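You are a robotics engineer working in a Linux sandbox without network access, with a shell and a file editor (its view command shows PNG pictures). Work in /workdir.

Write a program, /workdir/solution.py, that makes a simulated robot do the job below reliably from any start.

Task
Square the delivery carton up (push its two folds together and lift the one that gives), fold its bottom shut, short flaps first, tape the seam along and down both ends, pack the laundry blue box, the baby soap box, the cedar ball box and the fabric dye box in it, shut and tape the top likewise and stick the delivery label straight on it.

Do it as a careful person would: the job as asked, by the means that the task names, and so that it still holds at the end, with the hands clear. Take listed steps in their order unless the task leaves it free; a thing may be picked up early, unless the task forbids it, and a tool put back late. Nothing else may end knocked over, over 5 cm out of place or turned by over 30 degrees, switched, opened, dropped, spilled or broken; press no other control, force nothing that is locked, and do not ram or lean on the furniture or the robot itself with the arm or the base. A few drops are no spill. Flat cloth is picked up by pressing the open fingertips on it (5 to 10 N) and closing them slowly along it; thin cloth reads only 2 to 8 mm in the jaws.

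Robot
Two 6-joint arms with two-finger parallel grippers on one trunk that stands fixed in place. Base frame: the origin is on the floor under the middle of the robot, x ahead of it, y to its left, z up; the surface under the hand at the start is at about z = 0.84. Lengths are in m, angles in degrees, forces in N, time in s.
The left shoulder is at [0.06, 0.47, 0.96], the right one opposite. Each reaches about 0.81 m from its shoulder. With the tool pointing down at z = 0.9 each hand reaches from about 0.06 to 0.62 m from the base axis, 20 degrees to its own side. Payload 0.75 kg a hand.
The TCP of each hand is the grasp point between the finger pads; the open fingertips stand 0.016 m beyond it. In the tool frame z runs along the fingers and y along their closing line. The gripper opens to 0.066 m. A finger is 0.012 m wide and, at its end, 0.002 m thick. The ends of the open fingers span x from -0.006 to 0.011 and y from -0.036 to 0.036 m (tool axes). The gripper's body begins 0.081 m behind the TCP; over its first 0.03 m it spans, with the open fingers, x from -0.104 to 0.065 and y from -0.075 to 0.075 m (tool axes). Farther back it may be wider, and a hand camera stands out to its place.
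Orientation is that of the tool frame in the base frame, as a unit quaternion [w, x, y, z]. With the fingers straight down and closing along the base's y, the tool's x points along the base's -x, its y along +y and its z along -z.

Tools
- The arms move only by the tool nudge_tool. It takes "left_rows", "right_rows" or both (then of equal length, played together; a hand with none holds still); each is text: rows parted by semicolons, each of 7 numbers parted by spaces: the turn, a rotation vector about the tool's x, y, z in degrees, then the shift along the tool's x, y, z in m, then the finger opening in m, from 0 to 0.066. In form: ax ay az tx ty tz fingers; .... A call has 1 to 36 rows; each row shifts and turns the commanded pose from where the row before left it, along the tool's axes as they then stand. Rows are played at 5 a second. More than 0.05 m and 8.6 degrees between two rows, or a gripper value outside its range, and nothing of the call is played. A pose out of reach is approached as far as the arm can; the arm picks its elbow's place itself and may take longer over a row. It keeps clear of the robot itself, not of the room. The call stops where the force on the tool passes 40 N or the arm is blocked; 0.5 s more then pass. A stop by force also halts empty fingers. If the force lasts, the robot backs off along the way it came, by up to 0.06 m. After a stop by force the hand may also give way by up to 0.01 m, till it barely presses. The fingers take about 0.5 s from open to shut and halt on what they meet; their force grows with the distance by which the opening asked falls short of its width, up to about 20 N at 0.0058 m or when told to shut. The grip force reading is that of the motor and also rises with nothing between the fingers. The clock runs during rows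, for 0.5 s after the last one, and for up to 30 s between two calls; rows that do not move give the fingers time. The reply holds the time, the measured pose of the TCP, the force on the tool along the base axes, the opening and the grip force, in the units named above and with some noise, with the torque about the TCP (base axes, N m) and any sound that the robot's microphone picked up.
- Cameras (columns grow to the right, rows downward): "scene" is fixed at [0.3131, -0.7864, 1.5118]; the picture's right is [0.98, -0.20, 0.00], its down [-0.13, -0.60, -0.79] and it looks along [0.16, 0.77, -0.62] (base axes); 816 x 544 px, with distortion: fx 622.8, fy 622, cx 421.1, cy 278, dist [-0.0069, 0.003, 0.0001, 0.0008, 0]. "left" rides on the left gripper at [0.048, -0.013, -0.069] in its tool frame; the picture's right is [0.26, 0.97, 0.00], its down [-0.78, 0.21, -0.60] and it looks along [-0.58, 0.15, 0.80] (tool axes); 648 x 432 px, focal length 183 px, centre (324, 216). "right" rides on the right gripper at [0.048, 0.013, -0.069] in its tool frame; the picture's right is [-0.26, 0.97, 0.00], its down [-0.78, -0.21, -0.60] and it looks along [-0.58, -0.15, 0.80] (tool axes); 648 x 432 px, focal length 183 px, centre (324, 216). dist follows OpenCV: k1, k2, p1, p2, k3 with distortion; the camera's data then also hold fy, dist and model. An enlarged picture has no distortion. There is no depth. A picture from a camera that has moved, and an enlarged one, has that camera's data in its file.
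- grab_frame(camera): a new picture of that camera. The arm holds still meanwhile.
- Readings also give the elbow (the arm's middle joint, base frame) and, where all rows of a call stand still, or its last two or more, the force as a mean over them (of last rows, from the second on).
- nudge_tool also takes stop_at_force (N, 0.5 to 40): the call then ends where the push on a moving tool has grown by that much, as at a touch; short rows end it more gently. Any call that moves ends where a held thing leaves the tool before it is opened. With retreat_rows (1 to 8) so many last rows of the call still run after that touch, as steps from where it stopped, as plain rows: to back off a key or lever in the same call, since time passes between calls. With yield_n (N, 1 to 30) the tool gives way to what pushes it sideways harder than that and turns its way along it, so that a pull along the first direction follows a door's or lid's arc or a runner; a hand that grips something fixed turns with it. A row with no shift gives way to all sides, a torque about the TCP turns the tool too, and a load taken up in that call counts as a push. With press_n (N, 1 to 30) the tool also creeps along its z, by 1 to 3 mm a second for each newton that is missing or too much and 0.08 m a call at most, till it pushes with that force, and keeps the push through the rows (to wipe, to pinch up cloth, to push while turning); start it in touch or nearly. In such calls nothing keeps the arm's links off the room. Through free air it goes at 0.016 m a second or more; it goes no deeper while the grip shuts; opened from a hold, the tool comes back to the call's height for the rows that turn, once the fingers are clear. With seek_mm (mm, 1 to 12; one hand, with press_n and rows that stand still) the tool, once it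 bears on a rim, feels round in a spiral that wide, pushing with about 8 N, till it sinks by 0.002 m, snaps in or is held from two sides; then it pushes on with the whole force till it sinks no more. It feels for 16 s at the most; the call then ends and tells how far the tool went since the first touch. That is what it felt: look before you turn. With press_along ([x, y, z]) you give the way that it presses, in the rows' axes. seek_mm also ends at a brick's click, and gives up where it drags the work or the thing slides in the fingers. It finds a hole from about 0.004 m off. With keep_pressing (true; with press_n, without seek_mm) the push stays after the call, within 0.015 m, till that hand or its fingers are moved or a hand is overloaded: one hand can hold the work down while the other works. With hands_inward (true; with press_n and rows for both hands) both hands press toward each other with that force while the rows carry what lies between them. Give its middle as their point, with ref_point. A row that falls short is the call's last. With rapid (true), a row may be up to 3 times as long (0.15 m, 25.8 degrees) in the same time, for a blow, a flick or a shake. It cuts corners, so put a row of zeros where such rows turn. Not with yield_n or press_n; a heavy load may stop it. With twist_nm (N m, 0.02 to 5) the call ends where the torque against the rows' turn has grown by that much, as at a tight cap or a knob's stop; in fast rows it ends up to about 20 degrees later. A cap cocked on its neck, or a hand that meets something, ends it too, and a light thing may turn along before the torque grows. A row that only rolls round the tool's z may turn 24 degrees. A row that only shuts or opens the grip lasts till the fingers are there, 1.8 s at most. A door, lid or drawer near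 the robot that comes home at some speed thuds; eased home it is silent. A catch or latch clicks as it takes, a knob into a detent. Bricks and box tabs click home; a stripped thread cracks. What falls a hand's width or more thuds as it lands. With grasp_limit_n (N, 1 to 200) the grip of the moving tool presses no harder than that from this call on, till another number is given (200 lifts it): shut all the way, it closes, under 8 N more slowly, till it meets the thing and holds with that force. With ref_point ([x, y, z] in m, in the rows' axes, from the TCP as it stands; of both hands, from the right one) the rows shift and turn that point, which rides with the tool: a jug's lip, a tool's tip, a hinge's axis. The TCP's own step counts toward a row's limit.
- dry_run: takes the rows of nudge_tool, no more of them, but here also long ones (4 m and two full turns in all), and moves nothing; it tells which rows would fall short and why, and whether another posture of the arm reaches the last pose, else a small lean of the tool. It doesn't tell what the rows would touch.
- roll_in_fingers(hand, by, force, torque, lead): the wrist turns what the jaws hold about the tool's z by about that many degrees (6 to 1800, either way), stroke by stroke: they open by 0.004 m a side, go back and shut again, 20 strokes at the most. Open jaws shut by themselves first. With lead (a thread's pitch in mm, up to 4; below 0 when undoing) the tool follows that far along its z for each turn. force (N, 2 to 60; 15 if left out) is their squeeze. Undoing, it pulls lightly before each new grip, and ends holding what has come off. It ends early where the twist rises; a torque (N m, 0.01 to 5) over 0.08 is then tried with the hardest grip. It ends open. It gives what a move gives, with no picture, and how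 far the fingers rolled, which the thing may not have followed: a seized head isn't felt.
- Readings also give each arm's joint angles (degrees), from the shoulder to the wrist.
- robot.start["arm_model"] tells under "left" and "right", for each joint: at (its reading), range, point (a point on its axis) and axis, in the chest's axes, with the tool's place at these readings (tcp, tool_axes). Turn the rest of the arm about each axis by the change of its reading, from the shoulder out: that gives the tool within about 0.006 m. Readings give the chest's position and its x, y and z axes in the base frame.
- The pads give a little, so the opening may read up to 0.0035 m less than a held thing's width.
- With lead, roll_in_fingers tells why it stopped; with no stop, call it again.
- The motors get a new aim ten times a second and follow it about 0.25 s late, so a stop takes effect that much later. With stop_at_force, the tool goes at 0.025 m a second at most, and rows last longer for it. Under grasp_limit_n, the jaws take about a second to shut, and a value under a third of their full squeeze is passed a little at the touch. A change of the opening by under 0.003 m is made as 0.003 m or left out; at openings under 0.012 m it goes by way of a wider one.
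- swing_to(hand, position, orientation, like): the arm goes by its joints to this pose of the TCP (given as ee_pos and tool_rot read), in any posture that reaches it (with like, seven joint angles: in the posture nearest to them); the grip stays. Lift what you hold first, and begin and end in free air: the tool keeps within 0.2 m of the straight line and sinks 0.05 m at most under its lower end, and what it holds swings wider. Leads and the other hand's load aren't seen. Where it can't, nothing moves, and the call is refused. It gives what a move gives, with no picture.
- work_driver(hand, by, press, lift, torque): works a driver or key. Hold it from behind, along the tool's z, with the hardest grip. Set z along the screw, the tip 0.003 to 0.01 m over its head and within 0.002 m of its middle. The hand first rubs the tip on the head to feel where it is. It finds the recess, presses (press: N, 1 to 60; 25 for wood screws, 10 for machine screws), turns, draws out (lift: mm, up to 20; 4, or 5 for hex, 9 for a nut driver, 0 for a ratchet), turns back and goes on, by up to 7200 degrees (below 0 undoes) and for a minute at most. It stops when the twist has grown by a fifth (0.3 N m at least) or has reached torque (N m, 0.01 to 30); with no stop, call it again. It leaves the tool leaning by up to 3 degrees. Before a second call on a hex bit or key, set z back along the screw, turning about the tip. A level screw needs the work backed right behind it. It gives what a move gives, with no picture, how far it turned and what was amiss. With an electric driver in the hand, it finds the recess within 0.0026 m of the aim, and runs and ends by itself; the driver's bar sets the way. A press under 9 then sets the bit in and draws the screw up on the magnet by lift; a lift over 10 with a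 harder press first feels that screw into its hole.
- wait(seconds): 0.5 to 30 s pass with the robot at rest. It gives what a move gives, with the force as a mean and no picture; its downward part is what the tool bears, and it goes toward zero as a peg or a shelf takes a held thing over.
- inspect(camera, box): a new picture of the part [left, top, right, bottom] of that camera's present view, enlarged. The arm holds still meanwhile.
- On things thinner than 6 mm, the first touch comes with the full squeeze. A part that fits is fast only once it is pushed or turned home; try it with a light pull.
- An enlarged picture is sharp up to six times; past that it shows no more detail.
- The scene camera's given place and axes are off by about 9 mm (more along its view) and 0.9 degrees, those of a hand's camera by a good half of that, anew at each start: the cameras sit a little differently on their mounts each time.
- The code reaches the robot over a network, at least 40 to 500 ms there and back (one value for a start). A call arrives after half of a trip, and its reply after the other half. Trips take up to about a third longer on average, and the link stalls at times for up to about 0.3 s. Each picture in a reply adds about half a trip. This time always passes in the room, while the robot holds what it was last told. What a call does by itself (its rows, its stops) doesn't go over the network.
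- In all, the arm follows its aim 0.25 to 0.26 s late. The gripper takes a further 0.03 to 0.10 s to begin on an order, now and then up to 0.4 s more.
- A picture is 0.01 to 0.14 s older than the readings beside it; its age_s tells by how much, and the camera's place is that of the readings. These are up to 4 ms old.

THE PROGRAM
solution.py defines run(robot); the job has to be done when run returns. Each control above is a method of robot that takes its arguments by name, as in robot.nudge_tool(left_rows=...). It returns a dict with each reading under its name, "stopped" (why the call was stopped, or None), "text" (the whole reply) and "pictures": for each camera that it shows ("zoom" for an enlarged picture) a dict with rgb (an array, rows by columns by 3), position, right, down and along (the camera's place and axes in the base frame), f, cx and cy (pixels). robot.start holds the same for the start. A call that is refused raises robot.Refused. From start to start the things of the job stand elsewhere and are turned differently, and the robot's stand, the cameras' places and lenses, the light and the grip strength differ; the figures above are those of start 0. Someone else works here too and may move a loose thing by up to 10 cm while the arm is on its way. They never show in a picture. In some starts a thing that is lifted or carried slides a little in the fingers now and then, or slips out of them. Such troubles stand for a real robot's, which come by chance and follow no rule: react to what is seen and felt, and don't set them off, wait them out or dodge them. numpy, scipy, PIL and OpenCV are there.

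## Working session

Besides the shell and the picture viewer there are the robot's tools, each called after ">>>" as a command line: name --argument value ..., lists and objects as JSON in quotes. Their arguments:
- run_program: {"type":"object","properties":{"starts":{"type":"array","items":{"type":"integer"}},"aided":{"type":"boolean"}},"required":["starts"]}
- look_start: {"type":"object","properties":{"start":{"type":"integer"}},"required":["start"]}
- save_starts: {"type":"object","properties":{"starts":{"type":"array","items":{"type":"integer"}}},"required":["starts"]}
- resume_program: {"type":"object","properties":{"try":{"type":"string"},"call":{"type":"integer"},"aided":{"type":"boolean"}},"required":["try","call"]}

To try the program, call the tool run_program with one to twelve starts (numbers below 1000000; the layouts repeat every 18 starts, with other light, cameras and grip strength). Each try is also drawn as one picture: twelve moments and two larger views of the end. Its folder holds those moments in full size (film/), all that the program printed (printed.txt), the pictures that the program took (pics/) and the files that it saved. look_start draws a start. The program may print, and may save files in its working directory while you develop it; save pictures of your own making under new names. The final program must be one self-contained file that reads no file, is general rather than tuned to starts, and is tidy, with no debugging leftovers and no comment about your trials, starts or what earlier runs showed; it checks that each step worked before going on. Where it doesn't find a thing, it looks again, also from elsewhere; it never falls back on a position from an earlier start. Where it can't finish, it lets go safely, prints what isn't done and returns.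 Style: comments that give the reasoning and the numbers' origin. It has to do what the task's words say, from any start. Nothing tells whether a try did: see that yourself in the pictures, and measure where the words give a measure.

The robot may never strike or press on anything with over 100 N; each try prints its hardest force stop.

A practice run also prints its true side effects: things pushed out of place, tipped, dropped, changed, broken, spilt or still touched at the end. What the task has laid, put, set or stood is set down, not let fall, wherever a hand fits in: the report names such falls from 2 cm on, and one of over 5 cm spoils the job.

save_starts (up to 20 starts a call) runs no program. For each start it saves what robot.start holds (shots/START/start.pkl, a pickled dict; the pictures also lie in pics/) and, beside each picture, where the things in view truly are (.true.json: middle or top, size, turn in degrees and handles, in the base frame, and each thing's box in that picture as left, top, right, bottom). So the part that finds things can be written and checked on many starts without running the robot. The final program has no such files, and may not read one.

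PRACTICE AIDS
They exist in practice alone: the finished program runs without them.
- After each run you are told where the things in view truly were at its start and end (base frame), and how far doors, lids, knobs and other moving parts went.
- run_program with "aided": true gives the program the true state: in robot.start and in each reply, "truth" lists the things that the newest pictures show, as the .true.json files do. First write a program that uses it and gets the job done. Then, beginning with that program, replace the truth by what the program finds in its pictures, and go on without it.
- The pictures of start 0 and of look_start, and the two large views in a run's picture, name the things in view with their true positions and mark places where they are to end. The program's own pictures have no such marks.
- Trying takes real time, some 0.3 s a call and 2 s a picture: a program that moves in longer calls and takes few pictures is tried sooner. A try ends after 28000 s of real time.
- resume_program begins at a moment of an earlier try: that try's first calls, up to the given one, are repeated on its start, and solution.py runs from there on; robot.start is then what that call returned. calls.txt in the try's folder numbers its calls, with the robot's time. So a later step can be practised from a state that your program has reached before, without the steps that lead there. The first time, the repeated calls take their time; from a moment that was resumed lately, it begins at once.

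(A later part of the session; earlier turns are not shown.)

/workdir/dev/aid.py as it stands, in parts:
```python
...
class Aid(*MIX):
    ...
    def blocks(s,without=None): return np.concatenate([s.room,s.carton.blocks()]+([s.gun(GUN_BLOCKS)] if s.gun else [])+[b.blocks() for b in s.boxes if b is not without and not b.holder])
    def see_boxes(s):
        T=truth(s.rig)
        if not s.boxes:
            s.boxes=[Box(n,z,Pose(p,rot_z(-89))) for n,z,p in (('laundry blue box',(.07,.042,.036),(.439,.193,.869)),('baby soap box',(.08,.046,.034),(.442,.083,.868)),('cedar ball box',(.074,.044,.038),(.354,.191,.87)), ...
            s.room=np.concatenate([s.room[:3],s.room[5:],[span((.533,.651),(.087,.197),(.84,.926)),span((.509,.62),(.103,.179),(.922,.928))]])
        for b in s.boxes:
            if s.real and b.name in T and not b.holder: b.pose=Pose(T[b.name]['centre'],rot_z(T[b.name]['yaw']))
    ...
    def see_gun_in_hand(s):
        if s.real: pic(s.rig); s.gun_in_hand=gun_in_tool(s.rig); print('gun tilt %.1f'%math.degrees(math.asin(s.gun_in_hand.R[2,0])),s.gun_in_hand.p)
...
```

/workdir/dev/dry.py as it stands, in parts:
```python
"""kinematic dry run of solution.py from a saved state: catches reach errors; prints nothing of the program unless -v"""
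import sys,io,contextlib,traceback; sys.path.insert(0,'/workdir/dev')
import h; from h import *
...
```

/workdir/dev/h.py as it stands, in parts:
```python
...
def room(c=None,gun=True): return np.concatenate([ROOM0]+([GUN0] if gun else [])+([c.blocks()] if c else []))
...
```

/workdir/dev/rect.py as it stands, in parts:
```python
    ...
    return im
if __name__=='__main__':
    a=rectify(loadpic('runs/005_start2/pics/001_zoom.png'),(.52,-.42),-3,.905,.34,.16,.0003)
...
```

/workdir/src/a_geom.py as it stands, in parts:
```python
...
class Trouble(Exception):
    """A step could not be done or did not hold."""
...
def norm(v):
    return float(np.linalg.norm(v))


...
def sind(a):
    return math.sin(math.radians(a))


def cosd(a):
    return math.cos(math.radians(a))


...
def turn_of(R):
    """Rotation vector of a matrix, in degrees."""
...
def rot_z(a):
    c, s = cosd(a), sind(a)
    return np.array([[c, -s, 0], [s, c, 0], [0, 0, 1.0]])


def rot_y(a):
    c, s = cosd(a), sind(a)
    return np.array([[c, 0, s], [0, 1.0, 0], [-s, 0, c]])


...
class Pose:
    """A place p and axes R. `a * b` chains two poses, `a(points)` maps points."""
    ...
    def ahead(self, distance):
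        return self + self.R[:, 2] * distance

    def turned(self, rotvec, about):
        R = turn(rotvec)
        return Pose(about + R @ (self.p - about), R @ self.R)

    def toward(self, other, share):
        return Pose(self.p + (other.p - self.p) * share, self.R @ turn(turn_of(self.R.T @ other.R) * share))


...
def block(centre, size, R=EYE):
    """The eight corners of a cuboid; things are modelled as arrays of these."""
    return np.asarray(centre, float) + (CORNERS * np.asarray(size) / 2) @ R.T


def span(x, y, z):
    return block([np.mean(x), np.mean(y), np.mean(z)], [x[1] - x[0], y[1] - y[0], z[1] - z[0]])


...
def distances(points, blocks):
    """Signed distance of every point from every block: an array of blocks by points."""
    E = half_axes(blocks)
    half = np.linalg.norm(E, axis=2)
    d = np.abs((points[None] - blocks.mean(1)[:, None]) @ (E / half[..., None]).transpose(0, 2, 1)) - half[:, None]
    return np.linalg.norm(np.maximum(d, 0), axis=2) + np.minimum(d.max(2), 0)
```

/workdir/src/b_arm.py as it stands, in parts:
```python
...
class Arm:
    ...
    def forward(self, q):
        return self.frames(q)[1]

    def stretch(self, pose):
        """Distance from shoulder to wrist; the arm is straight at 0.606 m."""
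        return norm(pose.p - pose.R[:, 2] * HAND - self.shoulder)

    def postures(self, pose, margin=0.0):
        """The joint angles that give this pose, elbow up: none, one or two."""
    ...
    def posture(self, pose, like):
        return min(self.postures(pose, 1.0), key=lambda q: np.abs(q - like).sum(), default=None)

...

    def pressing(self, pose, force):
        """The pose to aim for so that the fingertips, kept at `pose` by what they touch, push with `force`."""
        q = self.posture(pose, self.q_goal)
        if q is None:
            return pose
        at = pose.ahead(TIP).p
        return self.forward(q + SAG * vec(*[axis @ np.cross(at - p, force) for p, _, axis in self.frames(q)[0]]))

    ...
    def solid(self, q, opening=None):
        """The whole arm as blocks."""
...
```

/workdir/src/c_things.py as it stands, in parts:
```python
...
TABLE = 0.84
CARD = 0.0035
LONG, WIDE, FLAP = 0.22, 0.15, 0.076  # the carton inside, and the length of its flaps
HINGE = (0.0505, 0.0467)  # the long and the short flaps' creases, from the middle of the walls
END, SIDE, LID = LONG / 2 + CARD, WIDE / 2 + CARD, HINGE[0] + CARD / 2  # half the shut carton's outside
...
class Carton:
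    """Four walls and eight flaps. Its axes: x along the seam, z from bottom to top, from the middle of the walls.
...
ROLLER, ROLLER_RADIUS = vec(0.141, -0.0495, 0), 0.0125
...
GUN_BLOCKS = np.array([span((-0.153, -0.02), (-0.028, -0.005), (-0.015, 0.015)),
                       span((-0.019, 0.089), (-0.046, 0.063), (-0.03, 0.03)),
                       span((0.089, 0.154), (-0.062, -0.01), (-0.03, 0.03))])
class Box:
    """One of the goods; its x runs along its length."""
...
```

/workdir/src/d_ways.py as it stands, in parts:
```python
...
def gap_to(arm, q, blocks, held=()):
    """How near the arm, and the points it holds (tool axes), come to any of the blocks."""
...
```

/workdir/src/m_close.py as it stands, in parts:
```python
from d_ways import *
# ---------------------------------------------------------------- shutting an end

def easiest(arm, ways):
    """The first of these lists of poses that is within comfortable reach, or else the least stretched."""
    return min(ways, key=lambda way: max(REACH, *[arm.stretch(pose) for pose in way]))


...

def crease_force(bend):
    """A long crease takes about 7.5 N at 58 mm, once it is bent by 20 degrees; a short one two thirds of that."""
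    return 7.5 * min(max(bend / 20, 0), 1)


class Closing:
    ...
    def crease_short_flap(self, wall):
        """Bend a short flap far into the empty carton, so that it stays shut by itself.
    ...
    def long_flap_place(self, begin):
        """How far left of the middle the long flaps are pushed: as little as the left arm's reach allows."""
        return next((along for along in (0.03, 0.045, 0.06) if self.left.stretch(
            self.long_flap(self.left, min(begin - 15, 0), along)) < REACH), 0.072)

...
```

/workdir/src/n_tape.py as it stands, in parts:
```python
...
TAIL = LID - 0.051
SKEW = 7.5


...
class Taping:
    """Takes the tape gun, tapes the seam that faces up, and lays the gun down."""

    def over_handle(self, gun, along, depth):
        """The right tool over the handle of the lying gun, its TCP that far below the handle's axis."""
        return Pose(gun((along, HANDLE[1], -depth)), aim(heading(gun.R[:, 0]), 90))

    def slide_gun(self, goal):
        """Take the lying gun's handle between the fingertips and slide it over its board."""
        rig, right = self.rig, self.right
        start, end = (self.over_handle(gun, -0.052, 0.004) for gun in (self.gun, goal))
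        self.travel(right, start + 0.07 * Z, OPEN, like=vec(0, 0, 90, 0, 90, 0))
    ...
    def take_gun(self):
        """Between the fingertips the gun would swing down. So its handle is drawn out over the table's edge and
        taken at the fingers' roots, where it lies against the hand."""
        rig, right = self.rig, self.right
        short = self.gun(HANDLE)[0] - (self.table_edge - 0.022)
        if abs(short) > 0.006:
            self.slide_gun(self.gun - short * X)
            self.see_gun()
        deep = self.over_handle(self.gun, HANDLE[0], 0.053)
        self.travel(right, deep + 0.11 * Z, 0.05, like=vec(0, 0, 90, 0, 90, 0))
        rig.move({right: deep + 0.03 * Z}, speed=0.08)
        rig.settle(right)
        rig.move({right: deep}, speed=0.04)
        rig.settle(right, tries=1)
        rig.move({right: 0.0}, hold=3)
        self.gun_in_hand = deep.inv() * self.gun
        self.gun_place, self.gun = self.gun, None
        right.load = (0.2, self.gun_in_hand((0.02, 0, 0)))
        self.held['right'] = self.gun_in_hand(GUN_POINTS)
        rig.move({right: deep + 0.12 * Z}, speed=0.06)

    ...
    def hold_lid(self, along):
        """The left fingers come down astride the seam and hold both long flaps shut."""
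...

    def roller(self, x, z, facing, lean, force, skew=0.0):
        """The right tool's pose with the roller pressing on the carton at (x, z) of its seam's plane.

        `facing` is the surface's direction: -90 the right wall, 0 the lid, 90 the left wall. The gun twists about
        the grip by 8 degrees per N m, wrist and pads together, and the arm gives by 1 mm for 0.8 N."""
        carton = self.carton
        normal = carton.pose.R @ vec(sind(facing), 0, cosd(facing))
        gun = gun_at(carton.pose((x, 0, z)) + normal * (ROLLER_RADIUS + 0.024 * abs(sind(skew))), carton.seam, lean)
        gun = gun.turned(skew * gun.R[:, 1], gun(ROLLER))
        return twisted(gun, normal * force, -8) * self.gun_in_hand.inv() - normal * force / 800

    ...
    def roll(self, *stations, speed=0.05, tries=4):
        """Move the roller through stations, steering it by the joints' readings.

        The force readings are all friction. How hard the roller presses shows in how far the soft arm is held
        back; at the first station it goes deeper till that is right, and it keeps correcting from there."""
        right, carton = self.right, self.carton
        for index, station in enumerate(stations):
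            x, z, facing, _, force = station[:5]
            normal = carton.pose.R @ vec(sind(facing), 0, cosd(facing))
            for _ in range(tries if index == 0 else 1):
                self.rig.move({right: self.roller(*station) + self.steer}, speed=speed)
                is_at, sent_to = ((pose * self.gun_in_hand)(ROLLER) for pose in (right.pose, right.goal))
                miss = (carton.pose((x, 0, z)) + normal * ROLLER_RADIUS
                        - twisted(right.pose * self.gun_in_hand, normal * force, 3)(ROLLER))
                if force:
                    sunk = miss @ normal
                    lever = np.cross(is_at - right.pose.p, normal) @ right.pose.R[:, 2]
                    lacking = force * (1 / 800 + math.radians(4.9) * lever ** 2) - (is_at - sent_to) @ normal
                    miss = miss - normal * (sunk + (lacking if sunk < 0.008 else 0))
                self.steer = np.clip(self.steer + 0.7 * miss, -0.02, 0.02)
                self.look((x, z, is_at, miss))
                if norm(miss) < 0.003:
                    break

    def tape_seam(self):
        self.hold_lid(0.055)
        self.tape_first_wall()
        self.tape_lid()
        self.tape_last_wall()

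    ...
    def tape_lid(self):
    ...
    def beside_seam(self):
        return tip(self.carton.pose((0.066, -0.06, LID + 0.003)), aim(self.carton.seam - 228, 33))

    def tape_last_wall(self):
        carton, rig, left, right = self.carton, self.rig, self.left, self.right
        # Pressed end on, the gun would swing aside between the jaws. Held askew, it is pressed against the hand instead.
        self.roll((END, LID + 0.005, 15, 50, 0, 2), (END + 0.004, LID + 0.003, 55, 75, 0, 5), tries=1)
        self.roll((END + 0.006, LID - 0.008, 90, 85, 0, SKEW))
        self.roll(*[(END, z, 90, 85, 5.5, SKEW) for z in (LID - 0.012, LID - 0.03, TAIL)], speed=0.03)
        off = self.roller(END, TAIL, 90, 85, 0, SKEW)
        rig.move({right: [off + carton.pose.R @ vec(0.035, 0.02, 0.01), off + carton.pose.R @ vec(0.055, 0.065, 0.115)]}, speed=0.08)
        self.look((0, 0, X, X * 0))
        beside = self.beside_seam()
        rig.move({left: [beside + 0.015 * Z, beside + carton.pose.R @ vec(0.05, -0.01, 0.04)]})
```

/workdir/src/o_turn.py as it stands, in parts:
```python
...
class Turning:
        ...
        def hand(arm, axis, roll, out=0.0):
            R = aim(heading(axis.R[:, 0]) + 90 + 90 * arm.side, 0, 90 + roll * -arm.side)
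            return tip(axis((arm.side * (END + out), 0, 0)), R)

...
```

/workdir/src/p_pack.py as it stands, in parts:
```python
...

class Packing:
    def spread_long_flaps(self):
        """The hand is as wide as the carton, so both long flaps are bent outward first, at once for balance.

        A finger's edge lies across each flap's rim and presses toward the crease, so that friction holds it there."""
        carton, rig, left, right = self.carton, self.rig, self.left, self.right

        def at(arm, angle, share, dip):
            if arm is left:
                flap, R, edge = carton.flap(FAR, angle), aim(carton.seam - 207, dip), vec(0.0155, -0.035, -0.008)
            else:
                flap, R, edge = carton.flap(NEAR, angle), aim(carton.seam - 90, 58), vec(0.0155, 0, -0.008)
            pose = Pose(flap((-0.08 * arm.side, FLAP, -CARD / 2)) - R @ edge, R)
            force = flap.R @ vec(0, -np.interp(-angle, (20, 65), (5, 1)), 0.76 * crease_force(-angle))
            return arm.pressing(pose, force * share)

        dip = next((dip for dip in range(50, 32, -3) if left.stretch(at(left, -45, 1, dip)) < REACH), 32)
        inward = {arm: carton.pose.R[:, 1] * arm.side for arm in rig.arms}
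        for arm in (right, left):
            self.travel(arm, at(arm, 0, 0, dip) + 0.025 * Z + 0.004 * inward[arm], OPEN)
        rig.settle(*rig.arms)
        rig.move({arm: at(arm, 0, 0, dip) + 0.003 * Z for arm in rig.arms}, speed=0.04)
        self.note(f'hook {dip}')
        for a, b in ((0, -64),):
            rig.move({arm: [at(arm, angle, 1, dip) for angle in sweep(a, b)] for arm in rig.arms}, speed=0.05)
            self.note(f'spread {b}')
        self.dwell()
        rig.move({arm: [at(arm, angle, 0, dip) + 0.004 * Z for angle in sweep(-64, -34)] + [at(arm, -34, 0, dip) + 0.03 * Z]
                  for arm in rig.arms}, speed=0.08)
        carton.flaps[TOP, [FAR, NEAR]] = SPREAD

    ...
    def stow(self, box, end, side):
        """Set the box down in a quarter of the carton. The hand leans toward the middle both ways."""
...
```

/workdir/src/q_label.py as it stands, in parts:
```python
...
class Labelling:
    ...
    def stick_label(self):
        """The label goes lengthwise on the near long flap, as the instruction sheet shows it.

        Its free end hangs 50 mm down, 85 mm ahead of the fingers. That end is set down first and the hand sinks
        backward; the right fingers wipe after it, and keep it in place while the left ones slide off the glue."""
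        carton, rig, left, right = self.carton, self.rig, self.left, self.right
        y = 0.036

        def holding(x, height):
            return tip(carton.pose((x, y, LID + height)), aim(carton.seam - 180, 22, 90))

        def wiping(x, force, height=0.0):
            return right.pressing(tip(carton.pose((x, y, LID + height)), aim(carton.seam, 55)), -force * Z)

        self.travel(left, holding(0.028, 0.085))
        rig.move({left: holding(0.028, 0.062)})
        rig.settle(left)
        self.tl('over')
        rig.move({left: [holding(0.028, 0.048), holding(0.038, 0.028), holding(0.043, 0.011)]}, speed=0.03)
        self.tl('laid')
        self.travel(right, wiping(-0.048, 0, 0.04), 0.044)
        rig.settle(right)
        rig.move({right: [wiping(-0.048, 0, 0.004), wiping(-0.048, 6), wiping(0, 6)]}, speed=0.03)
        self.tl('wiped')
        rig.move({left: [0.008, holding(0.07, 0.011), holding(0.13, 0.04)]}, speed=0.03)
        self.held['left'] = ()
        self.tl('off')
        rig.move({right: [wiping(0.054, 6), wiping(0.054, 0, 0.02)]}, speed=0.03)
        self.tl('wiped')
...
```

```bash
cd /workdir; cat > src/l_square.py <<'E'
from d_ways import *
# ---------------------------------------------------------------- squaring the carton

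OVERBEND = 130  # the corners spring back by 55 degrees, and less than this lets the tube fall flat again
LYING = np.column_stack([Y, Z, X])  # the lying carton's axes in those of its place


def lying(place, shear):
    """The carton lying on its long wall. `place` is the middle of that wall's underside; its x points to the top."""
    return Carton(place * Pose((0, -cosd(shear) * WIDE / 2, CARD + sind(shear) * WIDE / 2), LYING), shear)


def place_of(carton):
    return carton.pose * lying(Pose(), carton.shear).pose.inv()


def sweep(start, end):
    return np.linspace(start, end, 2 + int(abs(end - start) / 6))


class Squaring:
    def open_tube(self):
        """The left fingertips push against the left fold's flap and hold the lower wall by the 4 mm that its own flap
        stands out. The right ones push the right fold toward them and lift it."""
        rig, left, right = self.rig, self.left, self.right
        place = place_of(self.carton)

        def lip(x, z):
            return tip(place((x - HINGE[0] - FLAP, 0.012, z)), place.R @ aim(*slant, 90))

        def fold(angle, radius, z=0.0):
            point = vec(-0.035, -LONG / 2 - radius * cosd(angle), 0.0015 + radius * sind(angle) + z)
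            return tip(place(point), place.R @ aim(90, np.interp(angle, (45, 90), (68, 40))))

        for slant in ((-15, 48), (-25, 48), (-35, 46), (-45, 44), (-55, 42), (-60, 40)):
            if left.stretch(lip(0.01, 0)) < REACH:
                break
        self.travel(right, fold(0, WIDE + 0.014, 0.05), 0)
        self.travel(left, lip(-0.014, 0.05), 0)
        rig.move({left: lip(-0.014, 0.012), right: fold(0, WIDE + 0.014, 0.012)}, speed=0.06)
        rig.settle(left, right)
        # Both feel for the table, since the lip is only 3.5 mm high.
        rig.move({left: left.pressing(lip(-0.014, 0), -3 * Z), right: right.pressing(fold(0, WIDE + 0.014), -3 * Z)}, speed=0.03)
        felt = {arm: (arm.pose.ahead(TIP).p[2] - TABLE) for arm in rig.arms}
        self.note(f'felt {felt[left]:.4f} {felt[right]:.4f} {slant}')
        rig.move({left: lip(-0.014, felt[left] + 0.006), right: fold(0, WIDE + 0.014, felt[right])}, speed=0.03)
        rig.settle(left, within=0.0008)
        rig.move({left: lip(0.009, felt[left] + 0.006)}, speed=0.03)
        self.note('in')
        rig.move({left: left.pressing(lip(0.009, felt[left] + CARD), -9 * Z)}, speed=0.03)
        rig.move({right: fold(0, WIDE - 0.004, felt[right])}, speed=0.03)
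        self.note('pushed')
        for a, b in ((0, 30), (30, 90), (90, OVERBEND)):
            rig.move({right: [fold(angle, WIDE - 0.007) for angle in sweep(a, b)]}, speed=0.07)
            self.note(f'lift {b}')
        rig.move({right: [fold(angle, WIDE - 0.007) for angle in sweep(OVERBEND, 50)]}, speed=0.07)
        rig.move({right: fold(50, WIDE + 0.04), left: [lip(0.007, 0.012), lip(-0.04, 0.03)]}, speed=0.08)
        self.carton = lying(place, 75)
        self.note('open')

    def stand_tube(self, goal):
        """The right jaws reach into the tube and take its upper wall behind the flap's crease. They push it square,
        and stand it on its top flaps at `goal`, with the wall that they hold toward the robot."""
        rig, right = self.rig, self.right
        place, shear = place_of(self.carton), self.carton.shear
        grip = tip(vec(0, WIDE / 2 + CARD / 2, 0.009 - HINGE[0]), EYE)

        def at(angle):
            carton = lying(place, angle)
            return carton.pose * (grip + vec(-cosd(angle), sind(angle) - 1, 0) * WIDE / 2)

        self.travel(right, at(shear).ahead(-0.11), 0.04, like=vec(85, 15, 125, -95, 87, -127))
        rig.move({right: at(shear).ahead(-0.05)})
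        rig.settle(right)
        rig.move({right: [at(shear), 0.0]}, speed=0.08, hold=2)
        if not 0.001 < right.opening < 0.006 and self.real:
            raise Trouble('the wall is not between the jaws')
        rig.move({right: [at(angle) - 0.003 * Z for angle in [*sweep(shear, 115), *sweep(115, 92)]]}, speed=0.07)
        self.note('square')
        right.load = (0.12, -grip.p)
        end = Pose(goal.p, goal.R @ np.diag([-1.0, 1, -1])) * grip
        rig.move({right: at(90) + vec(-0.02, -0.03, 0.065)})
        last = right.posture(end + 0.035 * Z, right.q_goal)
        if last is None:
            raise Trouble('the carton cannot be turned upright')
        way = [right.forward(q) for q in np.linspace(right.q_goal, last, 14)]
        rig.move({right: [pose + Z * max(0, TABLE + 0.03 - Carton(pose * grip.inv(), 90).blocks()[..., 2].min())
                          for pose in way]}, speed=0.15)
        self.note('turned')
        rig.move({right: [end + 0.015 * Z, end - 0.001 * Z]}, speed=0.05)
        right.load = None
        rig.move({right: 0.03}, hold=2)
        rig.move({right: end.ahead(-0.1)})
        self.carton = Carton(goal, 90)
E
python3 - <<'E'
s=open('src/m_close.py').read()
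s=s.replace("from d_ways import *","from l_square import *")
a=s.index("def easiest"); b=s.index("def crease_force")
s=s[:a]+s[b:]
open('src/m_close.py','w').write(s)
s=open('src/q_label.py').read()
a=s.index("        self.travel(right, wiping(-0.048")
s=s[:a]+'''        self.travel(right, dab(-0.047, 0.04), 0.054)
        rig.settle(right)
        press(-0.047, -0.028, -0.009)
        rig.move({right: dab(-0.009, 0, 6)}, speed=0.04)
        rig.move({left: [0.008, holding(0.07, 0.011), holding(0.13, 0.04)]}, speed=0.03)
        self.held['left'] = ()
        self.tl('off')
        rig.move({right: dab(-0.009, 0.012)}, speed=0.04)
        press(0.009, 0.028, 0.047)
        rig.move({right: 0.016})
        press(0.047, 0.028, 0.009, -0.009, -0.028, -0.047)
        rig.move({right: dab(-0.047, 0.06)})
        self.tl('pressed')
'''
s=s.replace('''        def wiping(x, force, height=0.0):
            return right.pressing(tip(carton.pose((x, y, LID + height)), aim(carton.seam, 55)), -force * Z)
''','''        def dab(x, height, force=0):
            return right.pressing(tip(carton.pose((x, y, LID + 0.003 + height)), aim(carton.seam, 55)), -force * Z)

        def press(*places):
            rig.move({right: [pose for x in places for pose in (dab(x, 0.012), dab(x, 0, 7), dab(x, 0, 7), dab(x, 0.012))]},
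                     speed=0.04)
''').replace("backward; the right fingers wipe after it, and keep it in place while the left ones slide off the glue.","backward. The right fingers keep it in place while the left ones slide off the glue, and press it down all\n        over; wiping would drag the carton along.")
open('src/q_label.py','w').write(s)
s=open('src/n_tape.py').read()
a=s.index("    def tape_last_wall")
s=s[:a]+'''    def tape_last_wall(self):
        """Pressed end on, the gun tends to swing aside between the jaws till its roll lies against the hand.
        If it has done so, the wall is taped again with the gun as it then sits."""
        carton, rig, left, right = self.carton, self.rig, self.left, self.right
        self.roll((END, LID + 0.005, 15, 50, 0), (END + 0.004, LID + 0.003, 55, 75, 0), tries=1)
        for _ in range(3):
            self.roll((END + 0.006, LID - 0.008, 90, 85, 0))
            self.roll(*[(END, z, 90, 85, 5.5) for z in (LID - 0.012, LID - 0.03, TAIL)], speed=0.03)
            self.roll((END + 0.008, TAIL, 90, 85, 0), tries=1)
            before = self.gun_in_hand
            self.see_gun_in_hand()
            if abs(self.gun_in_hand(ROLLER)[2] - before(ROLLER)[2]) < 0.006:
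                break
        # The blade cuts the tape once the gun is about 0.1 m from where it last stuck.
        off = self.roller(END, TAIL, 90, 85, 0)
        rig.move({right: [off + carton.pose.R @ vec(0.025, 0.025, 0.02), off + carton.pose.R @ vec(0.025, 0.07, 0.135)]}, speed=0.08)
        self.look((0, 0, X, X * 0))
        beside = self.beside_seam()
        rig.move({left: [beside + 0.015 * Z, beside + carton.pose.R @ vec(0.05, -0.01, 0.04)]})
'''
s=s.replace("SKEW = 7.5\n","").replace(", force, skew=0.0):",", force):").replace("normal * (ROLLER_RADIUS + 0.024 * abs(sind(skew)))","normal * ROLLER_RADIUS").replace("        gun = gun.turned(skew * gun.R[:, 1], gun(ROLLER))\n","").replace("station[:5]","station")
s=s.replace("""        if abs(short) > 0.006:
            self.slide_gun(self.gun - short * X)""","""        aside = self.gun.p[1] - (self.gun_home.p[1] - 0.045)
        if max(abs(short), abs(aside) / 3) > 0.006:
            self.slide_gun(Pose(self.gun.p - vec(short, aside, 0), self.gun_home.R))""")
open('src/n_tape.py','w').write(s)
E
cat > dev/fast.py <<'E'
"""fast kinematic check of steps for a layout: only the listed poses, no path finding"""
import sys,io,contextlib; sys.path.insert(0,'/workdir/dev')
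from aid import *
import aid
class Robot:
    _n=0; start={}
    class Refused(Exception): pass
    def __getattr__(s,k):
        if k.startswith('__'): raise AttributeError(k)
        return lambda **kw:{'stopped':None,'text':''}
class FRig(Rig):
    def __init__(s):
        s.robot=Robot(); s.left,s.right=s.arms=Arm('left'),Arm('right'); s.reply={}
        s.put(s.left,vec(-60,-20,100,0,60,0)); s.put(s.right,vec(0,-20,100,0,80,0))
    def put(s,a,q): a.q=a.q_goal=q; a.pose=a.goal=a.forward(q); a.opening=a.grip
    def take(s,r): return r
    def settle(s,*a,**k): pass
    def go(s,a,p):
        if isinstance(p,Pose):
            n=1+int(max(norm(p.p-a.goal.p)/.04,norm(turn_of(a.goal.R.T@p.R))/12)); g=a.goal
            for k in range(1,n+1):
                q=a.posture(g.toward(p,k/n),a.q_goal)
                if q is None or (np.abs(q-a.q_goal).max()>60 and abs(q[4])>22): raise Trouble('reach '+a.name)
                s.put(a,q)
        else: s.put(a,p)
    def check(s,arms):
        j=s.job; m=s.m
        for a in arms:
            m['S'+a.name[0]]=max(m.get('S'+a.name[0],0),a.stretch(a.goal)); q=a.q
            m['lim']=min(m.get('lim',99),(q-JOINT_LOW).min(),(JOINT_HIGH-q).min())
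            m['q5'+a.name[0]]=min(m.get('q5'+a.name[0],99),abs(q[4]))
            if s.gaps:
                o=s.arms[a is s.left]; H=j.held.get(a.name,()); B=o.solid(o.q)
                m['arms']=min(m.get('arms',1),gap_to(a,q,B,H)); 
                R_=np.concatenate([j.room[1:]]+([j.gun(GUN_BLOCKS)] if j.gun and s.gunin else [])+[b.blocks() for b in j.boxes if s.boxin])
                m['room']=min(m.get('room',1),gap_to(a,q,R_,H)); m['table']=min(m.get('table',1),distances(np.concatenate([a.goal(a.body)]+([a.goal(H)] if len(H) else [])),j.room[:1]).min())
    def move(s,ways,**k):
        ways={a:w if isinstance(w,list) else [w] for a,w in ways.items()}
        for leg in range(max(map(len,ways.values()))):
            for a,w in ways.items():
                it=w[min(leg,len(w)-1)]
                if isinstance(it,tuple): a.grip=it[1]; it=it[0]
                if isinstance(it,Pose): s.go(a,it)
                else: a.grip=it
            if leg%3==0 or leg==max(map(len,ways.values()))-1: s.check(ways)
    def follow(s,ways,**k):
        for qs in zip(*ways.values()):
            for a,q in zip(ways,qs): s.put(a,q)
            s.check(ways)
class Fast(Aid):
    def __init__(s,dx,dy,gaps=True):
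        g=FRig(); Aid.__init__(s,g.robot,g); g.job=s; g.m={}; g.gaps=gaps; g.gunin=g.boxin=True; d=vec(dx,dy,0); s.d=d
        s.room=np.array([span((.27,1.1),(-.9,.9),(.7,.84))+d,span((-.3,.2),(-.7,.7),(.7,.833)),span((.316,.656),(.029,.249),(.84,.851))+d,span((.293,.633),(-.553,-.393),(.84,.851))+d,
            span((.533,.651),(.082,.202),(.84,.926))+d,block((.75,-.2,.96),(.02,.5,.34),rot_y(35))+d])
        s.table_edge=.27+dx; s.gun=s.gun_home=Pose(d+(.463,-.471,.88),rot_z(4)); s.label=Pose(d+(.566,.141,.926),rot_z(1))
        s.boxes=[Box(n,z,Pose(d+p,rot_z(-89))) for n,z,p in (('laundry blue box',(.07,.042,.036),(.439,.193,.869)),('baby soap box',(.08,.046,.034),(.442,.083,.868)),('cedar ball box',(.074,.044,.038),(.354,.191,.87)),('fabric dye box',(.066,.04,.032),(.357,.081,.867)))]
        s.carton=lying(Pose(d+(.445,-.115,.84)),2)
    def travel(s,arm,pose,grip=None,like=None):
        if grip is not None: arm.grip=grip
        qs=arm.postures(pose,2.)
        if not qs: raise Trouble('no posture '+arm.name)
        s.rig.put(arm,min(qs,key=lambda q:np.abs(q-(arm.q if like is None else like)).sum()))
        m=s.rig.m; m['S'+arm.name[0]]=max(m.get('S'+arm.name[0],0),arm.stretch(pose))
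    def note(s,t): pass
    def look(s,t): pass
    def tl(s,t): pass
    def rest(s): s.rig.put(s.left,vec(-20,-20,100,0,60,0)); s.rig.put(s.right,vec(0,-20,100,0,80,0))
    def step(s,f,*a):
        s.rig.m=m={}
        try:
            with contextlib.redirect_stdout(io.StringIO()): f(*a)
        except Trouble as e: m['fail']=str(e)[:22]
        return m
def fmt(m): return ' '.join(f'{k}={v if k=="fail" else round(v*(1 if k in("lim","q5l","q5r") else 1000))}' for k,v in m.items())
def standing(x,y,s,up=False): return Carton(Pose((x,y,TABLE+(LID if up else HINGE[0]+FLAP)),rot_z(s)),90,[[90*up]*4,[0]*4])
LAY=[(0,0),(.05,.05),(0,.1),(0,.05),(.1,-.05),(.05,-.05)]
if __name__=='__main__':
    for dx,dy in LAY:
        j=Fast(dx,dy); print(dx,dy); print('  open',fmt(j.step(j.open_tube))); j.rest()
        print('  stand',fmt(j.step(j.stand_tube,standing(max(.38,.27+dx+.075),-.18+max(dy,0)/2,120).pose)))
E
time python3 dev/fast.py
```

```text
0 0
  open Sr=416 Sl=553 lim=18 q5l=56 arms=60 room=-5 table=27 q5r=51
  stand Sr=510 lim=23 q5r=76 arms=60 room=60 table=69
0.05 0.05
  open Sr=475 Sl=519 lim=25 q5l=47 arms=60 room=-5 table=28 q5r=53
  stand Sr=530 lim=22 q5r=71 arms=60 room=60 table=69
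0 0.1
  open Sr=462 Sl=457 lim=36 q5l=44 arms=60 room=-5 table=32 q5r=46
  stand Sr=536 lim=21 q5r=77 arms=60 room=60 table=69
0 0.05
  open Sr=434 Sl=505 lim=28 q5l=49 arms=60 room=-5 table=30 q5r=49
  stand Sr=523 lim=23 q5r=77 arms=60 room=60 table=69
0.1 -0.05
  open Sr=502 Sl=558 lim=14 q5l=16 arms=60 room=-5 table=-20 q5r=63
  stand Sr=545 lim=20 q5r=62 arms=60 room=60 table=69
0.05 -0.05
  open Sr=458 Sl=554 lim=16 q5l=30 arms=60 room=-5 table=-1 q5r=58
  stand Sr=518 lim=23 q5r=68 arms=60 room=60 table=69
real	0m2.865s
user	0m1.276s
sys	0m0.167s
```

```bash
cd /workdir; python3 - <<'E'
s=open('src/l_square.py').read()
a=s.index("        def lip(x, z):"); b=s.index("        self.note('pushed')")
s=s[:a]+'''        def lip(x, z):
            """The left tool with its foremost corner x beyond the lower flap's edge."""
            return tip(place((x - HINGE[0] - FLAP + 0.006 * sind(slant), along, z)), place.R @ aim(slant, 48, 90))

        def fold(angle, radius, dip=None):
            point = vec(-0.035, -LONG / 2 - radius * cosd(angle), 0.003 + radius * sind(angle))
            return tip(place(point), place.R @ aim(90, dip or np.interp(angle, (45, 90), (68, 40))))

        for slant, along in ((-15, 0.012), (-25, 0.012), (-35, 0.015), (-45, 0.02), (-55, 0.03), (-62, 0.042)):
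            if left.stretch(lip(0.01, 0)) < REACH:
                break
        beside = fold(0, WIDE + 0.0115, 82)  # steeply, because the tape gun's board may lie only 20 mm away
        self.travel(right, beside + 0.05 * Z, 0)
        self.travel(left, lip(-0.01, 0.05), 0)
        rig.move({left: lip(-0.01, 0.012), right: beside + 0.016 * Z}, speed=0.06)
        rig.settle(left, right)
        # The lip is only 3.5 mm high, so the left fingers feel for the table first.
        rig.move({left: left.pressing(lip(-0.01, 0), -3 * Z), right: beside}, speed=0.03)
        table = left.pose.ahead(TIP).p[2] - TABLE
        self.note(f'felt {table:.4f} {slant}')
        rig.move({left: lip(-0.01, table + 0.006)}, speed=0.03)
        rig.settle(left, within=0.0008)
        rig.move({left: lip(0.008, table + 0.006)}, speed=0.03)
        self.note('in')
        rig.move({left: left.pressing(lip(0.008, table + CARD), -9 * Z)}, speed=0.03)
        rig.move({right: [fold(0, WIDE + 0.006), fold(0, WIDE - 0.004)]}, speed=0.03)
'''+s[b:]
open('src/l_square.py','w').write(s)
E
cat > dev/search2.py <<'E'
from fast import *
def stage1(dx,dy,x,y,s,gaps=True):
    j=Fast(dx,dy,gaps); out={}; j.rig.boxin=True
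    j.carton=lying(Pose(j.d+(.445,-.115,.84)),75)
    out['stand']=j.step(j.stand_tube,standing(x,y,s).pose)
    for n,f in (('short',j.fold_short_flaps),('crease',lambda:(j.crease_short_flap(RIGHT),j.crease_short_flap(LEFT))),('long',j.fold_long_flaps)):
        j.rest(); j.carton=standing(x,y,s); out[n]=j.step(f)
    j.rest(); j.carton=standing(x,y,s); j.step(j.take_gun); out['tape']=j.step(j.tape_seam); j.step(j.lay_gun)
    j.rest(); out['flip']=j.step(j.turn_over,standing(x,y,s).pose)
    return out
def stage2(dx,dy,x,y,s,gaps=True):
    j=Fast(dx,dy,gaps); out={}; j.step(j.take_gun); j.step(j.lay_gun)
    j.rest(); j.carton=standing(x,y,s,1); out['spread']=j.step(j.spread_long_flaps)
    j.rest(); j.rig.boxin=False
    b=j.boxes[0]; b.in_hand=tip(vec(0.021, 0, b.size[2] / 2 - 0.012), aim(180, 90 - LEAN)).inv()
    out['stow']=j.step(lambda:[j.stow(b,*es) for es in ((1,-1),(-1,-1),(1,1),(-1,1))]); j.boxes=()
    j.rest(); out['short']=j.step(j.fold_short_flaps)
    j.rest(); out['long']=j.step(j.fold_long_flaps_over_goods)
    j.rest(); j.step(j.take_gun); out['tape']=j.step(j.tape_seam); j.step(j.lay_gun)
    j.rest(); out['label']=j.step(j.stick_label)
    return out
def brief(o): return ' | '.join(f"{k} {'FAIL '+m['fail'] if 'fail' in m else ''}{m.get('Sl',0)*1000:.0f}/{m.get('Sr',0)*1000:.0f} L{m.get('lim',0):.0f}"+(f" r{m['room']*1000:.0f}" if m.get('room',1)<.01 else '')+(f" a{m['arms']*1000:.0f}" if m.get('arms',1)<.015 else '') for k,m in o.items())
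if __name__=='__main__':
    st,dx,dy=int(sys.argv[1]),*map(float,sys.argv[2:4])
    for x,y,s in itertools.product(*[eval(a) for a in sys.argv[4:7]]):
        print(x,y,s,brief((stage1,stage2)[st-1](dx,dy,x,y,s)))
E
cd dev; time python3 search2.py 1 0 0 '[.38]' '[-.18]' '[120]'; python3 search2.py 2 0 0 '[.365]' '[-.135]' '[127]';  python3 search2.py 1 .1 -.05 '[.43,.445]' '[-.18,-.15]' '[115,122,129]'
```

```text
0.38 -0.18 120 stand 0/510 L23 | short 527/527 L10 | crease 0/523 L45 | long 561/385 L32 | tape 590/533 L23 | flip 399/503 L9 r3
0.365 -0.135 127 spread 560/416 L35 | stow 0/538 L22 | short 464/528 L13 | long 479/496 L13 a15 | tape 535/522 L19 | label 489/475 L38
0.43 -0.18 115 stand 0/538 L21 | short 549/551 L12 | crease 0/555 L41 | long 581/428 L28 | tape FAIL reach left559/440 L35 | flip 422/526 L11 r8
0.43 -0.18 122 stand 0/536 L21 | short 549/581 L5 | crease 0/543 L44 | long 560/412 L33 | tape FAIL reach left558/481 L35 | flip 421/564 L5
0.43 -0.18 129 stand 0/536 L21 | short FAIL no posture right0/0 L0 | crease 0/534 L46 | long 567/400 L28 | tape 590/521 L22 | flip FAIL no posture right0/0 L0
0.43 -0.15 115 stand 0/553 L19 | short 526/552 L15 | crease 0/575 L37 | long 564/449 L33 | tape FAIL reach left549/443 L37 | flip 398/524 L13
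0.43 -0.15 122 stand 0/551 L19 | short 524/584 L8 | crease 0/563 L40 | long 556/427 L35 | tape 598/546 L19 | flip 395/563 L7
0.43 -0.15 129 stand 0/550 L20 | short FAIL no posture right0/0 L0 | crease 0/551 L43 | long 544/417 L35 | tape 571/517 L5 | flip FAIL no posture right0/0 L0
0.445 -0.18 115 stand 0/546 L20 | short 557/564 L11 | crease 0/562 L40 | long 592/436 L24 | tape FAIL reach left566/454 L33 | flip 431/541 L10
0.445 -0.18 122 stand 0/545 L20 | short 556/596 L4 | crease 0/550 L43 | long 560/423 L34 | tape FAIL reach left565/495 L33 | flip 428/579 L4
0.445 -0.18 129 stand 0/545 L20 | short FAIL no posture right0/0 L0 | crease 0/545 L44 | long 561/409 L30 | tape 601/535 L18 | flip FAIL no posture right0/0 L0
0.445 -0.15 115 stand 0/561 L18 | short 534/566 L14 | crease 0/582 L35 | long 576/456 L29 | tape FAIL reach left544/452 L37 | flip 407/539 L13
0.445 -0.15 122 stand 0/559 L18 | short 532/597 L7 | crease 0/570 L39 | long 554/439 L35 | tape FAIL reach left554/490 L38 | flip 403/578 L6
0.445 -0.15 129 stand 0/559 L18 | short FAIL no posture right0/0 L0 | crease 0/558 L42 | long 553/425 L32 | tape 582/531 L21 | flip FAIL no posture right0/0 L0
real	0m1.008s
user	0m1.024s
sys	0m0.058s
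```

```bash
cd /workdir; python3 - <<'E'
s=open('src/n_tape.py').read()
s=s.replace("self.hold_lid(0.055)","self.hold_lid(0.072)")
s=s.replace("""        return tip(self.carton.pose((0.066, -0.06, LID + 0.003)), aim(self.carton.seam - 228, 33))""",
"""        x,y,o,d=self.BS
        return tip(self.carton.pose((x, y, LID + 0.003)), aim(self.carton.seam - 180 - o, d))""")
s=s.replace('''lays the gun down."""
''','''lays the gun down."""
    BS=(.066,-.06,48,33)
''')
open('src/n_tape.py','w').write(s)
s=open('src/m_close.py').read()
s=s.replace("for along in (0.03, 0.045, 0.06) if","for along in (0.03, 0.045, 0.06, 0.072) if").replace("< REACH), 0.072)","< REACH), 0.085)")
open('src/m_close.py','w').write(s)
E
cd dev; cat > /tmp/s.py <<'E'
import sys; sys.path.insert(0,'/workdir/dev')
from search2 import *
for up in (0,1):
  for BS in itertools.product((.066,.085),(-.068,),(44,38,32,26),(33,24)):
    j=Fast(.1,-.05); j.BS=BS; j.carton=standing(.43,-.168,118,up); j.boxes=j.boxes if not up else (); j.step(j.take_gun); j.step(j.hold_lid,.072); j.step(j.tape_first_wall)
    m=j.step(lambda:(j.tape_lid(),j.tape_last_wall())); L=j.left; b=j.beside_seam()
    print(up,BS,fmt(m),'body-carton %.0f'%(1000*distances(b(L.body),j.carton.blocks()).min()))
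E
python3 /tmp/s.py; python3 search2.py 2 .1 -.05 '[.43]' '[-.168]' '[118,125,132,140]'
```

```text
0 (0.066, -0.068, 44, 33) Sr=429 lim=44 q5r=13 arms=60 room=60 table=155 Sl=502 q5l=24 fail=reach left body-carton 24
0 (0.066, -0.068, 44, 24) Sr=554 lim=14 q5r=13 arms=31 room=60 table=110 Sl=602 q5l=24 body-carton 47
0 (0.066, -0.068, 38, 33) Sr=554 lim=18 q5r=13 arms=19 room=60 table=110 Sl=601 q5l=24 body-carton 48
0 (0.066, -0.068, 38, 24) Sr=554 lim=21 q5r=13 arms=24 room=60 table=110 Sl=584 q5l=24 body-carton 45
0 (0.066, -0.068, 32, 33) Sr=554 lim=22 q5r=13 arms=11 room=60 table=110 Sl=587 q5l=24 body-carton 47
0 (0.066, -0.068, 32, 24) Sr=554 lim=22 q5r=13 arms=13 room=60 table=110 Sl=568 q5l=24 body-carton 43
0 (0.066, -0.068, 26, 33) Sr=554 lim=22 q5r=13 arms=2 room=60 table=110 Sl=573 q5l=24 body-carton 46
0 (0.066, -0.068, 26, 24) Sr=554 lim=22 q5r=13 arms=3 room=60 table=110 Sl=553 q5l=24 body-carton 42
0 (0.085, -0.068, 44, 33) Sr=554 lim=18 q5r=13 arms=29 room=60 table=110 Sl=601 q5l=24 body-carton 62
0 (0.085, -0.068, 44, 24) Sr=554 lim=21 q5r=13 arms=31 room=60 table=110 Sl=586 q5l=24 body-carton 60
0 (0.085, -0.068, 38, 33) Sr=554 lim=22 q5r=13 arms=20 room=60 table=110 Sl=585 q5l=24 body-carton 61
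0 (0.085, -0.068, 38, 24) Sr=554 lim=22 q5r=13 arms=24 room=60 table=110 Sl=568 q5l=24 body-carton 59
0 (0.085, -0.068, 32, 33) Sr=554 lim=22 q5r=13 arms=10 room=60 table=110 Sl=570 q5l=24 body-carton 61
0 (0.085, -0.068, 32, 24) Sr=554 lim=22 q5r=13 arms=13 room=60 table=110 Sl=551 q5l=24 body-carton 58
0 (0.085, -0.068, 26, 33) Sr=554 lim=22 q5r=13 arms=1 room=60 table=110 Sl=556 q5l=24 body-carton 60
0 (0.085, -0.068, 26, 24) Sr=554 lim=22 q5r=13 arms=3 room=60 table=110 Sl=536 q5l=24 body-carton 58
1 (0.066, -0.068, 44, 33) Sr=543 lim=11 q5r=23 arms=27 room=33 table=36 Sl=597 q5l=26 body-carton 50
1 (0.066, -0.068, 44, 24) Sr=543 lim=12 q5r=23 arms=29 room=33 table=36 Sl=586 q5l=26 body-carton 47
1 (0.066, -0.068, 38, 33) Sr=543 lim=15 q5r=23 arms=17 room=33 table=36 Sl=581 q5l=26 body-carton 48
1 (0.066, -0.068, 38, 24) Sr=543 lim=15 q5r=23 arms=22 room=33 table=36 Sl=567 q5l=26 body-carton 45
1 (0.066, -0.068, 32, 33) Sr=543 lim=15 q5r=23 arms=8 room=33 table=36 Sl=566 q5l=26 body-carton 47
1 (0.066, -0.068, 32, 24) Sr=543 lim=15 q5r=23 arms=12 room=33 table=36 Sl=550 q5l=26 body-carton 43
1 (0.066, -0.068, 26, 33) Sr=543 lim=15 q5r=23 arms=0 room=33 table=36 Sl=552 q5l=26 body-carton 46
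1 (0.066, -0.068, 26, 24) Sr=543 lim=15 q5r=23 arms=3 room=33 table=36 Sl=535 q5l=26 body-carton 42
1 (0.085, -0.068, 44, 33) Sr=543 lim=15 q5r=23 arms=28 room=33 table=36 Sl=580 q5l=26 body-carton 62
1 (0.085, -0.068, 44, 24) Sr=543 lim=15 q5r=23 arms=30 room=33 table=36 Sl=569 q5l=26 body-carton 60
1 (0.085, -0.068, 38, 33) Sr=543 lim=15 q5r=23 arms=19 room=33 table=36 Sl=564 q5l=26 body-carton 61
1 (0.085, -0.068, 38, 24) Sr=543 lim=15 q5r=23 arms=23 room=33 table=36 Sl=550 q5l=26 body-carton 59
1 (0.085, -0.068, 32, 33) Sr=543 lim=15 q5r=23 arms=10 room=33 table=36 Sl=548 q5l=26 body-carton 61
1 (0.085, -0.068, 32, 24) Sr=543 lim=15 q5r=23 arms=12 room=33 table=36 Sl=533 q5l=26 body-carton 58
1 (0.085, -0.068, 26, 33) Sr=543 lim=15 q5r=23 arms=1 room=33 table=36 Sl=534 q5l=26 body-carton 60
1 (0.085, -0.068, 26, 24) Sr=543 lim=15 q5r=23 arms=2 room=33 table=36 Sl=517 q5l=26 body-carton 58
0.43 -0.168 118 spread FAIL reach left606/436 L8 | stow 0/561 L18 | short 517/543 L14 | long 546/517 L28 | tape FAIL reach left542/446 L33 | label 531/493 L34
0.43 -0.168 125 spread 588/422 L21 | stow 0/557 L20 | short 518/579 L6 | long 547/516 L2 a14 | tape 577/503 L14 | label 538/513 L32
0.43 -0.168 132 spread 566/411 L29 | stow 0/556 L21 | short FAIL no posture right0/0 L0 | long FAIL reach right535/525 L1 a14 | tape 551/515 L17 | label 549/532 L26
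0.43 -0.168 140 spread 571/401 L34 | stow 0/561 L18 | short FAIL no posture right0/0 L0 | long 529/526 L13 a15 | tape 549/561 L15 | label 567/553 L19
```

```bash
cd /workdir; python3 - <<'E'
s=open('src/n_tape.py').read()
s=s.replace("""        x,y,o,d=self.BS
        return tip(self.carton.pose((x, y, LID + 0.003)), aim(self.carton.seam - 180 - o, d))""",
"""        return tip(self.carton.pose((0.09, -0.064, LID + 0.005)), aim(self.carton.seam - 222, 21))""").replace("    BS=(.066,-.06,48,33)\n","")
open('src/n_tape.py','w').write(s)
s=open('src/p_pack.py').read()
s=s.replace("aim(carton.seam - 207, dip)","aim(carton.seam - 180 - self.SP[0], dip)").replace("(-0.08 * arm.side, FLAP","(-self.SP[1] * arm.side, FLAP").replace("range(50, 32, -3) if left.stretch(at(left, -45, 1, dip)) < REACH), 32)","range(50, 26, -3) if left.stretch(at(left, -45, 1, dip)) < REACH), self.SP[2])").replace("-64","self.SP[3]").replace("class Packing:\n","class Packing:\n    SP=(27,.08,32,-64)\n")
open('src/p_pack.py','w').write(s)
E
cd dev; cat > /tmp/s.py <<'E'
import sys; sys.path.insert(0,'/workdir/dev')
from search2 import *
for s in (120,):
  for SP in itertools.product((27,20,14),(.08,.092),(32,26,20),(-52,)):
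    j=Fast(.1,-.05); j.SP=SP; j.carton=standing(.43,-.168,s,1); j.gun=None
    m=j.step(j.spread_long_flaps); L=j.left
    print(s,SP,fmt(m))
E
python3 /tmp/s.py
```

```text
120 (27, 0.08, 32, -52) Sr=432 Sl=605 lim=8 q5l=56 arms=60 room=60 table=127 q5r=45 fail=reach left
120 (27, 0.08, 26, -52) Sr=432 Sl=598 lim=14 q5l=51 arms=60 room=60 table=119 q5r=45
120 (27, 0.08, 20, -52) Sr=432 Sl=588 lim=16 q5l=47 arms=60 room=60 table=112 q5r=45
120 (27, 0.092, 32, -52) Sr=437 Sl=600 lim=16 q5l=54 arms=60 room=60 table=127 q5r=45
120 (27, 0.092, 26, -52) Sr=437 Sl=588 lim=19 q5l=49 arms=60 room=60 table=120 q5r=45
120 (27, 0.092, 20, -52) Sr=437 Sl=577 lim=20 q5l=47 arms=60 room=60 table=112 q5r=45
120 (20, 0.08, 32, -52) Sr=432 Sl=595 lim=18 q5l=47 arms=60 room=60 table=127 q5r=45
120 (20, 0.08, 26, -52) Sr=432 Sl=581 lim=21 q5l=41 arms=60 room=60 table=120 q5r=45
120 (20, 0.08, 20, -52) Sr=432 Sl=570 lim=22 q5l=38 arms=60 room=60 table=112 q5r=45
120 (20, 0.092, 32, -52) Sr=437 Sl=584 lim=22 q5l=45 arms=60 room=60 table=128 q5r=45
120 (20, 0.092, 26, -52) Sr=437 Sl=571 lim=24 q5l=41 arms=60 room=60 table=120 q5r=45
120 (20, 0.092, 20, -52) Sr=437 Sl=559 lim=25 q5l=38 arms=60 room=60 table=112 q5r=45
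120 (14, 0.08, 32, -52) Sr=432 Sl=582 lim=23 q5l=40 arms=60 room=60 table=127 q5r=45
120 (14, 0.08, 26, -52) Sr=432 Sl=568 lim=25 q5l=34 arms=60 room=60 table=120 q5r=45
120 (14, 0.08, 20, -52) Sr=432 Sl=556 lim=26 q5l=31 arms=60 room=60 table=112 q5r=45
120 (14, 0.092, 32, -52) Sr=437 Sl=572 lim=26 q5l=39 arms=60 room=60 table=128 q5r=45
120 (14, 0.092, 26, -52) Sr=437 Sl=558 lim=28 q5l=33 arms=60 room=60 table=120 q5r=45
120 (14, 0.092, 20, -52) Sr=437 Sl=545 lim=29 q5l=31 arms=60 room=60 table=113 q5r=45
```

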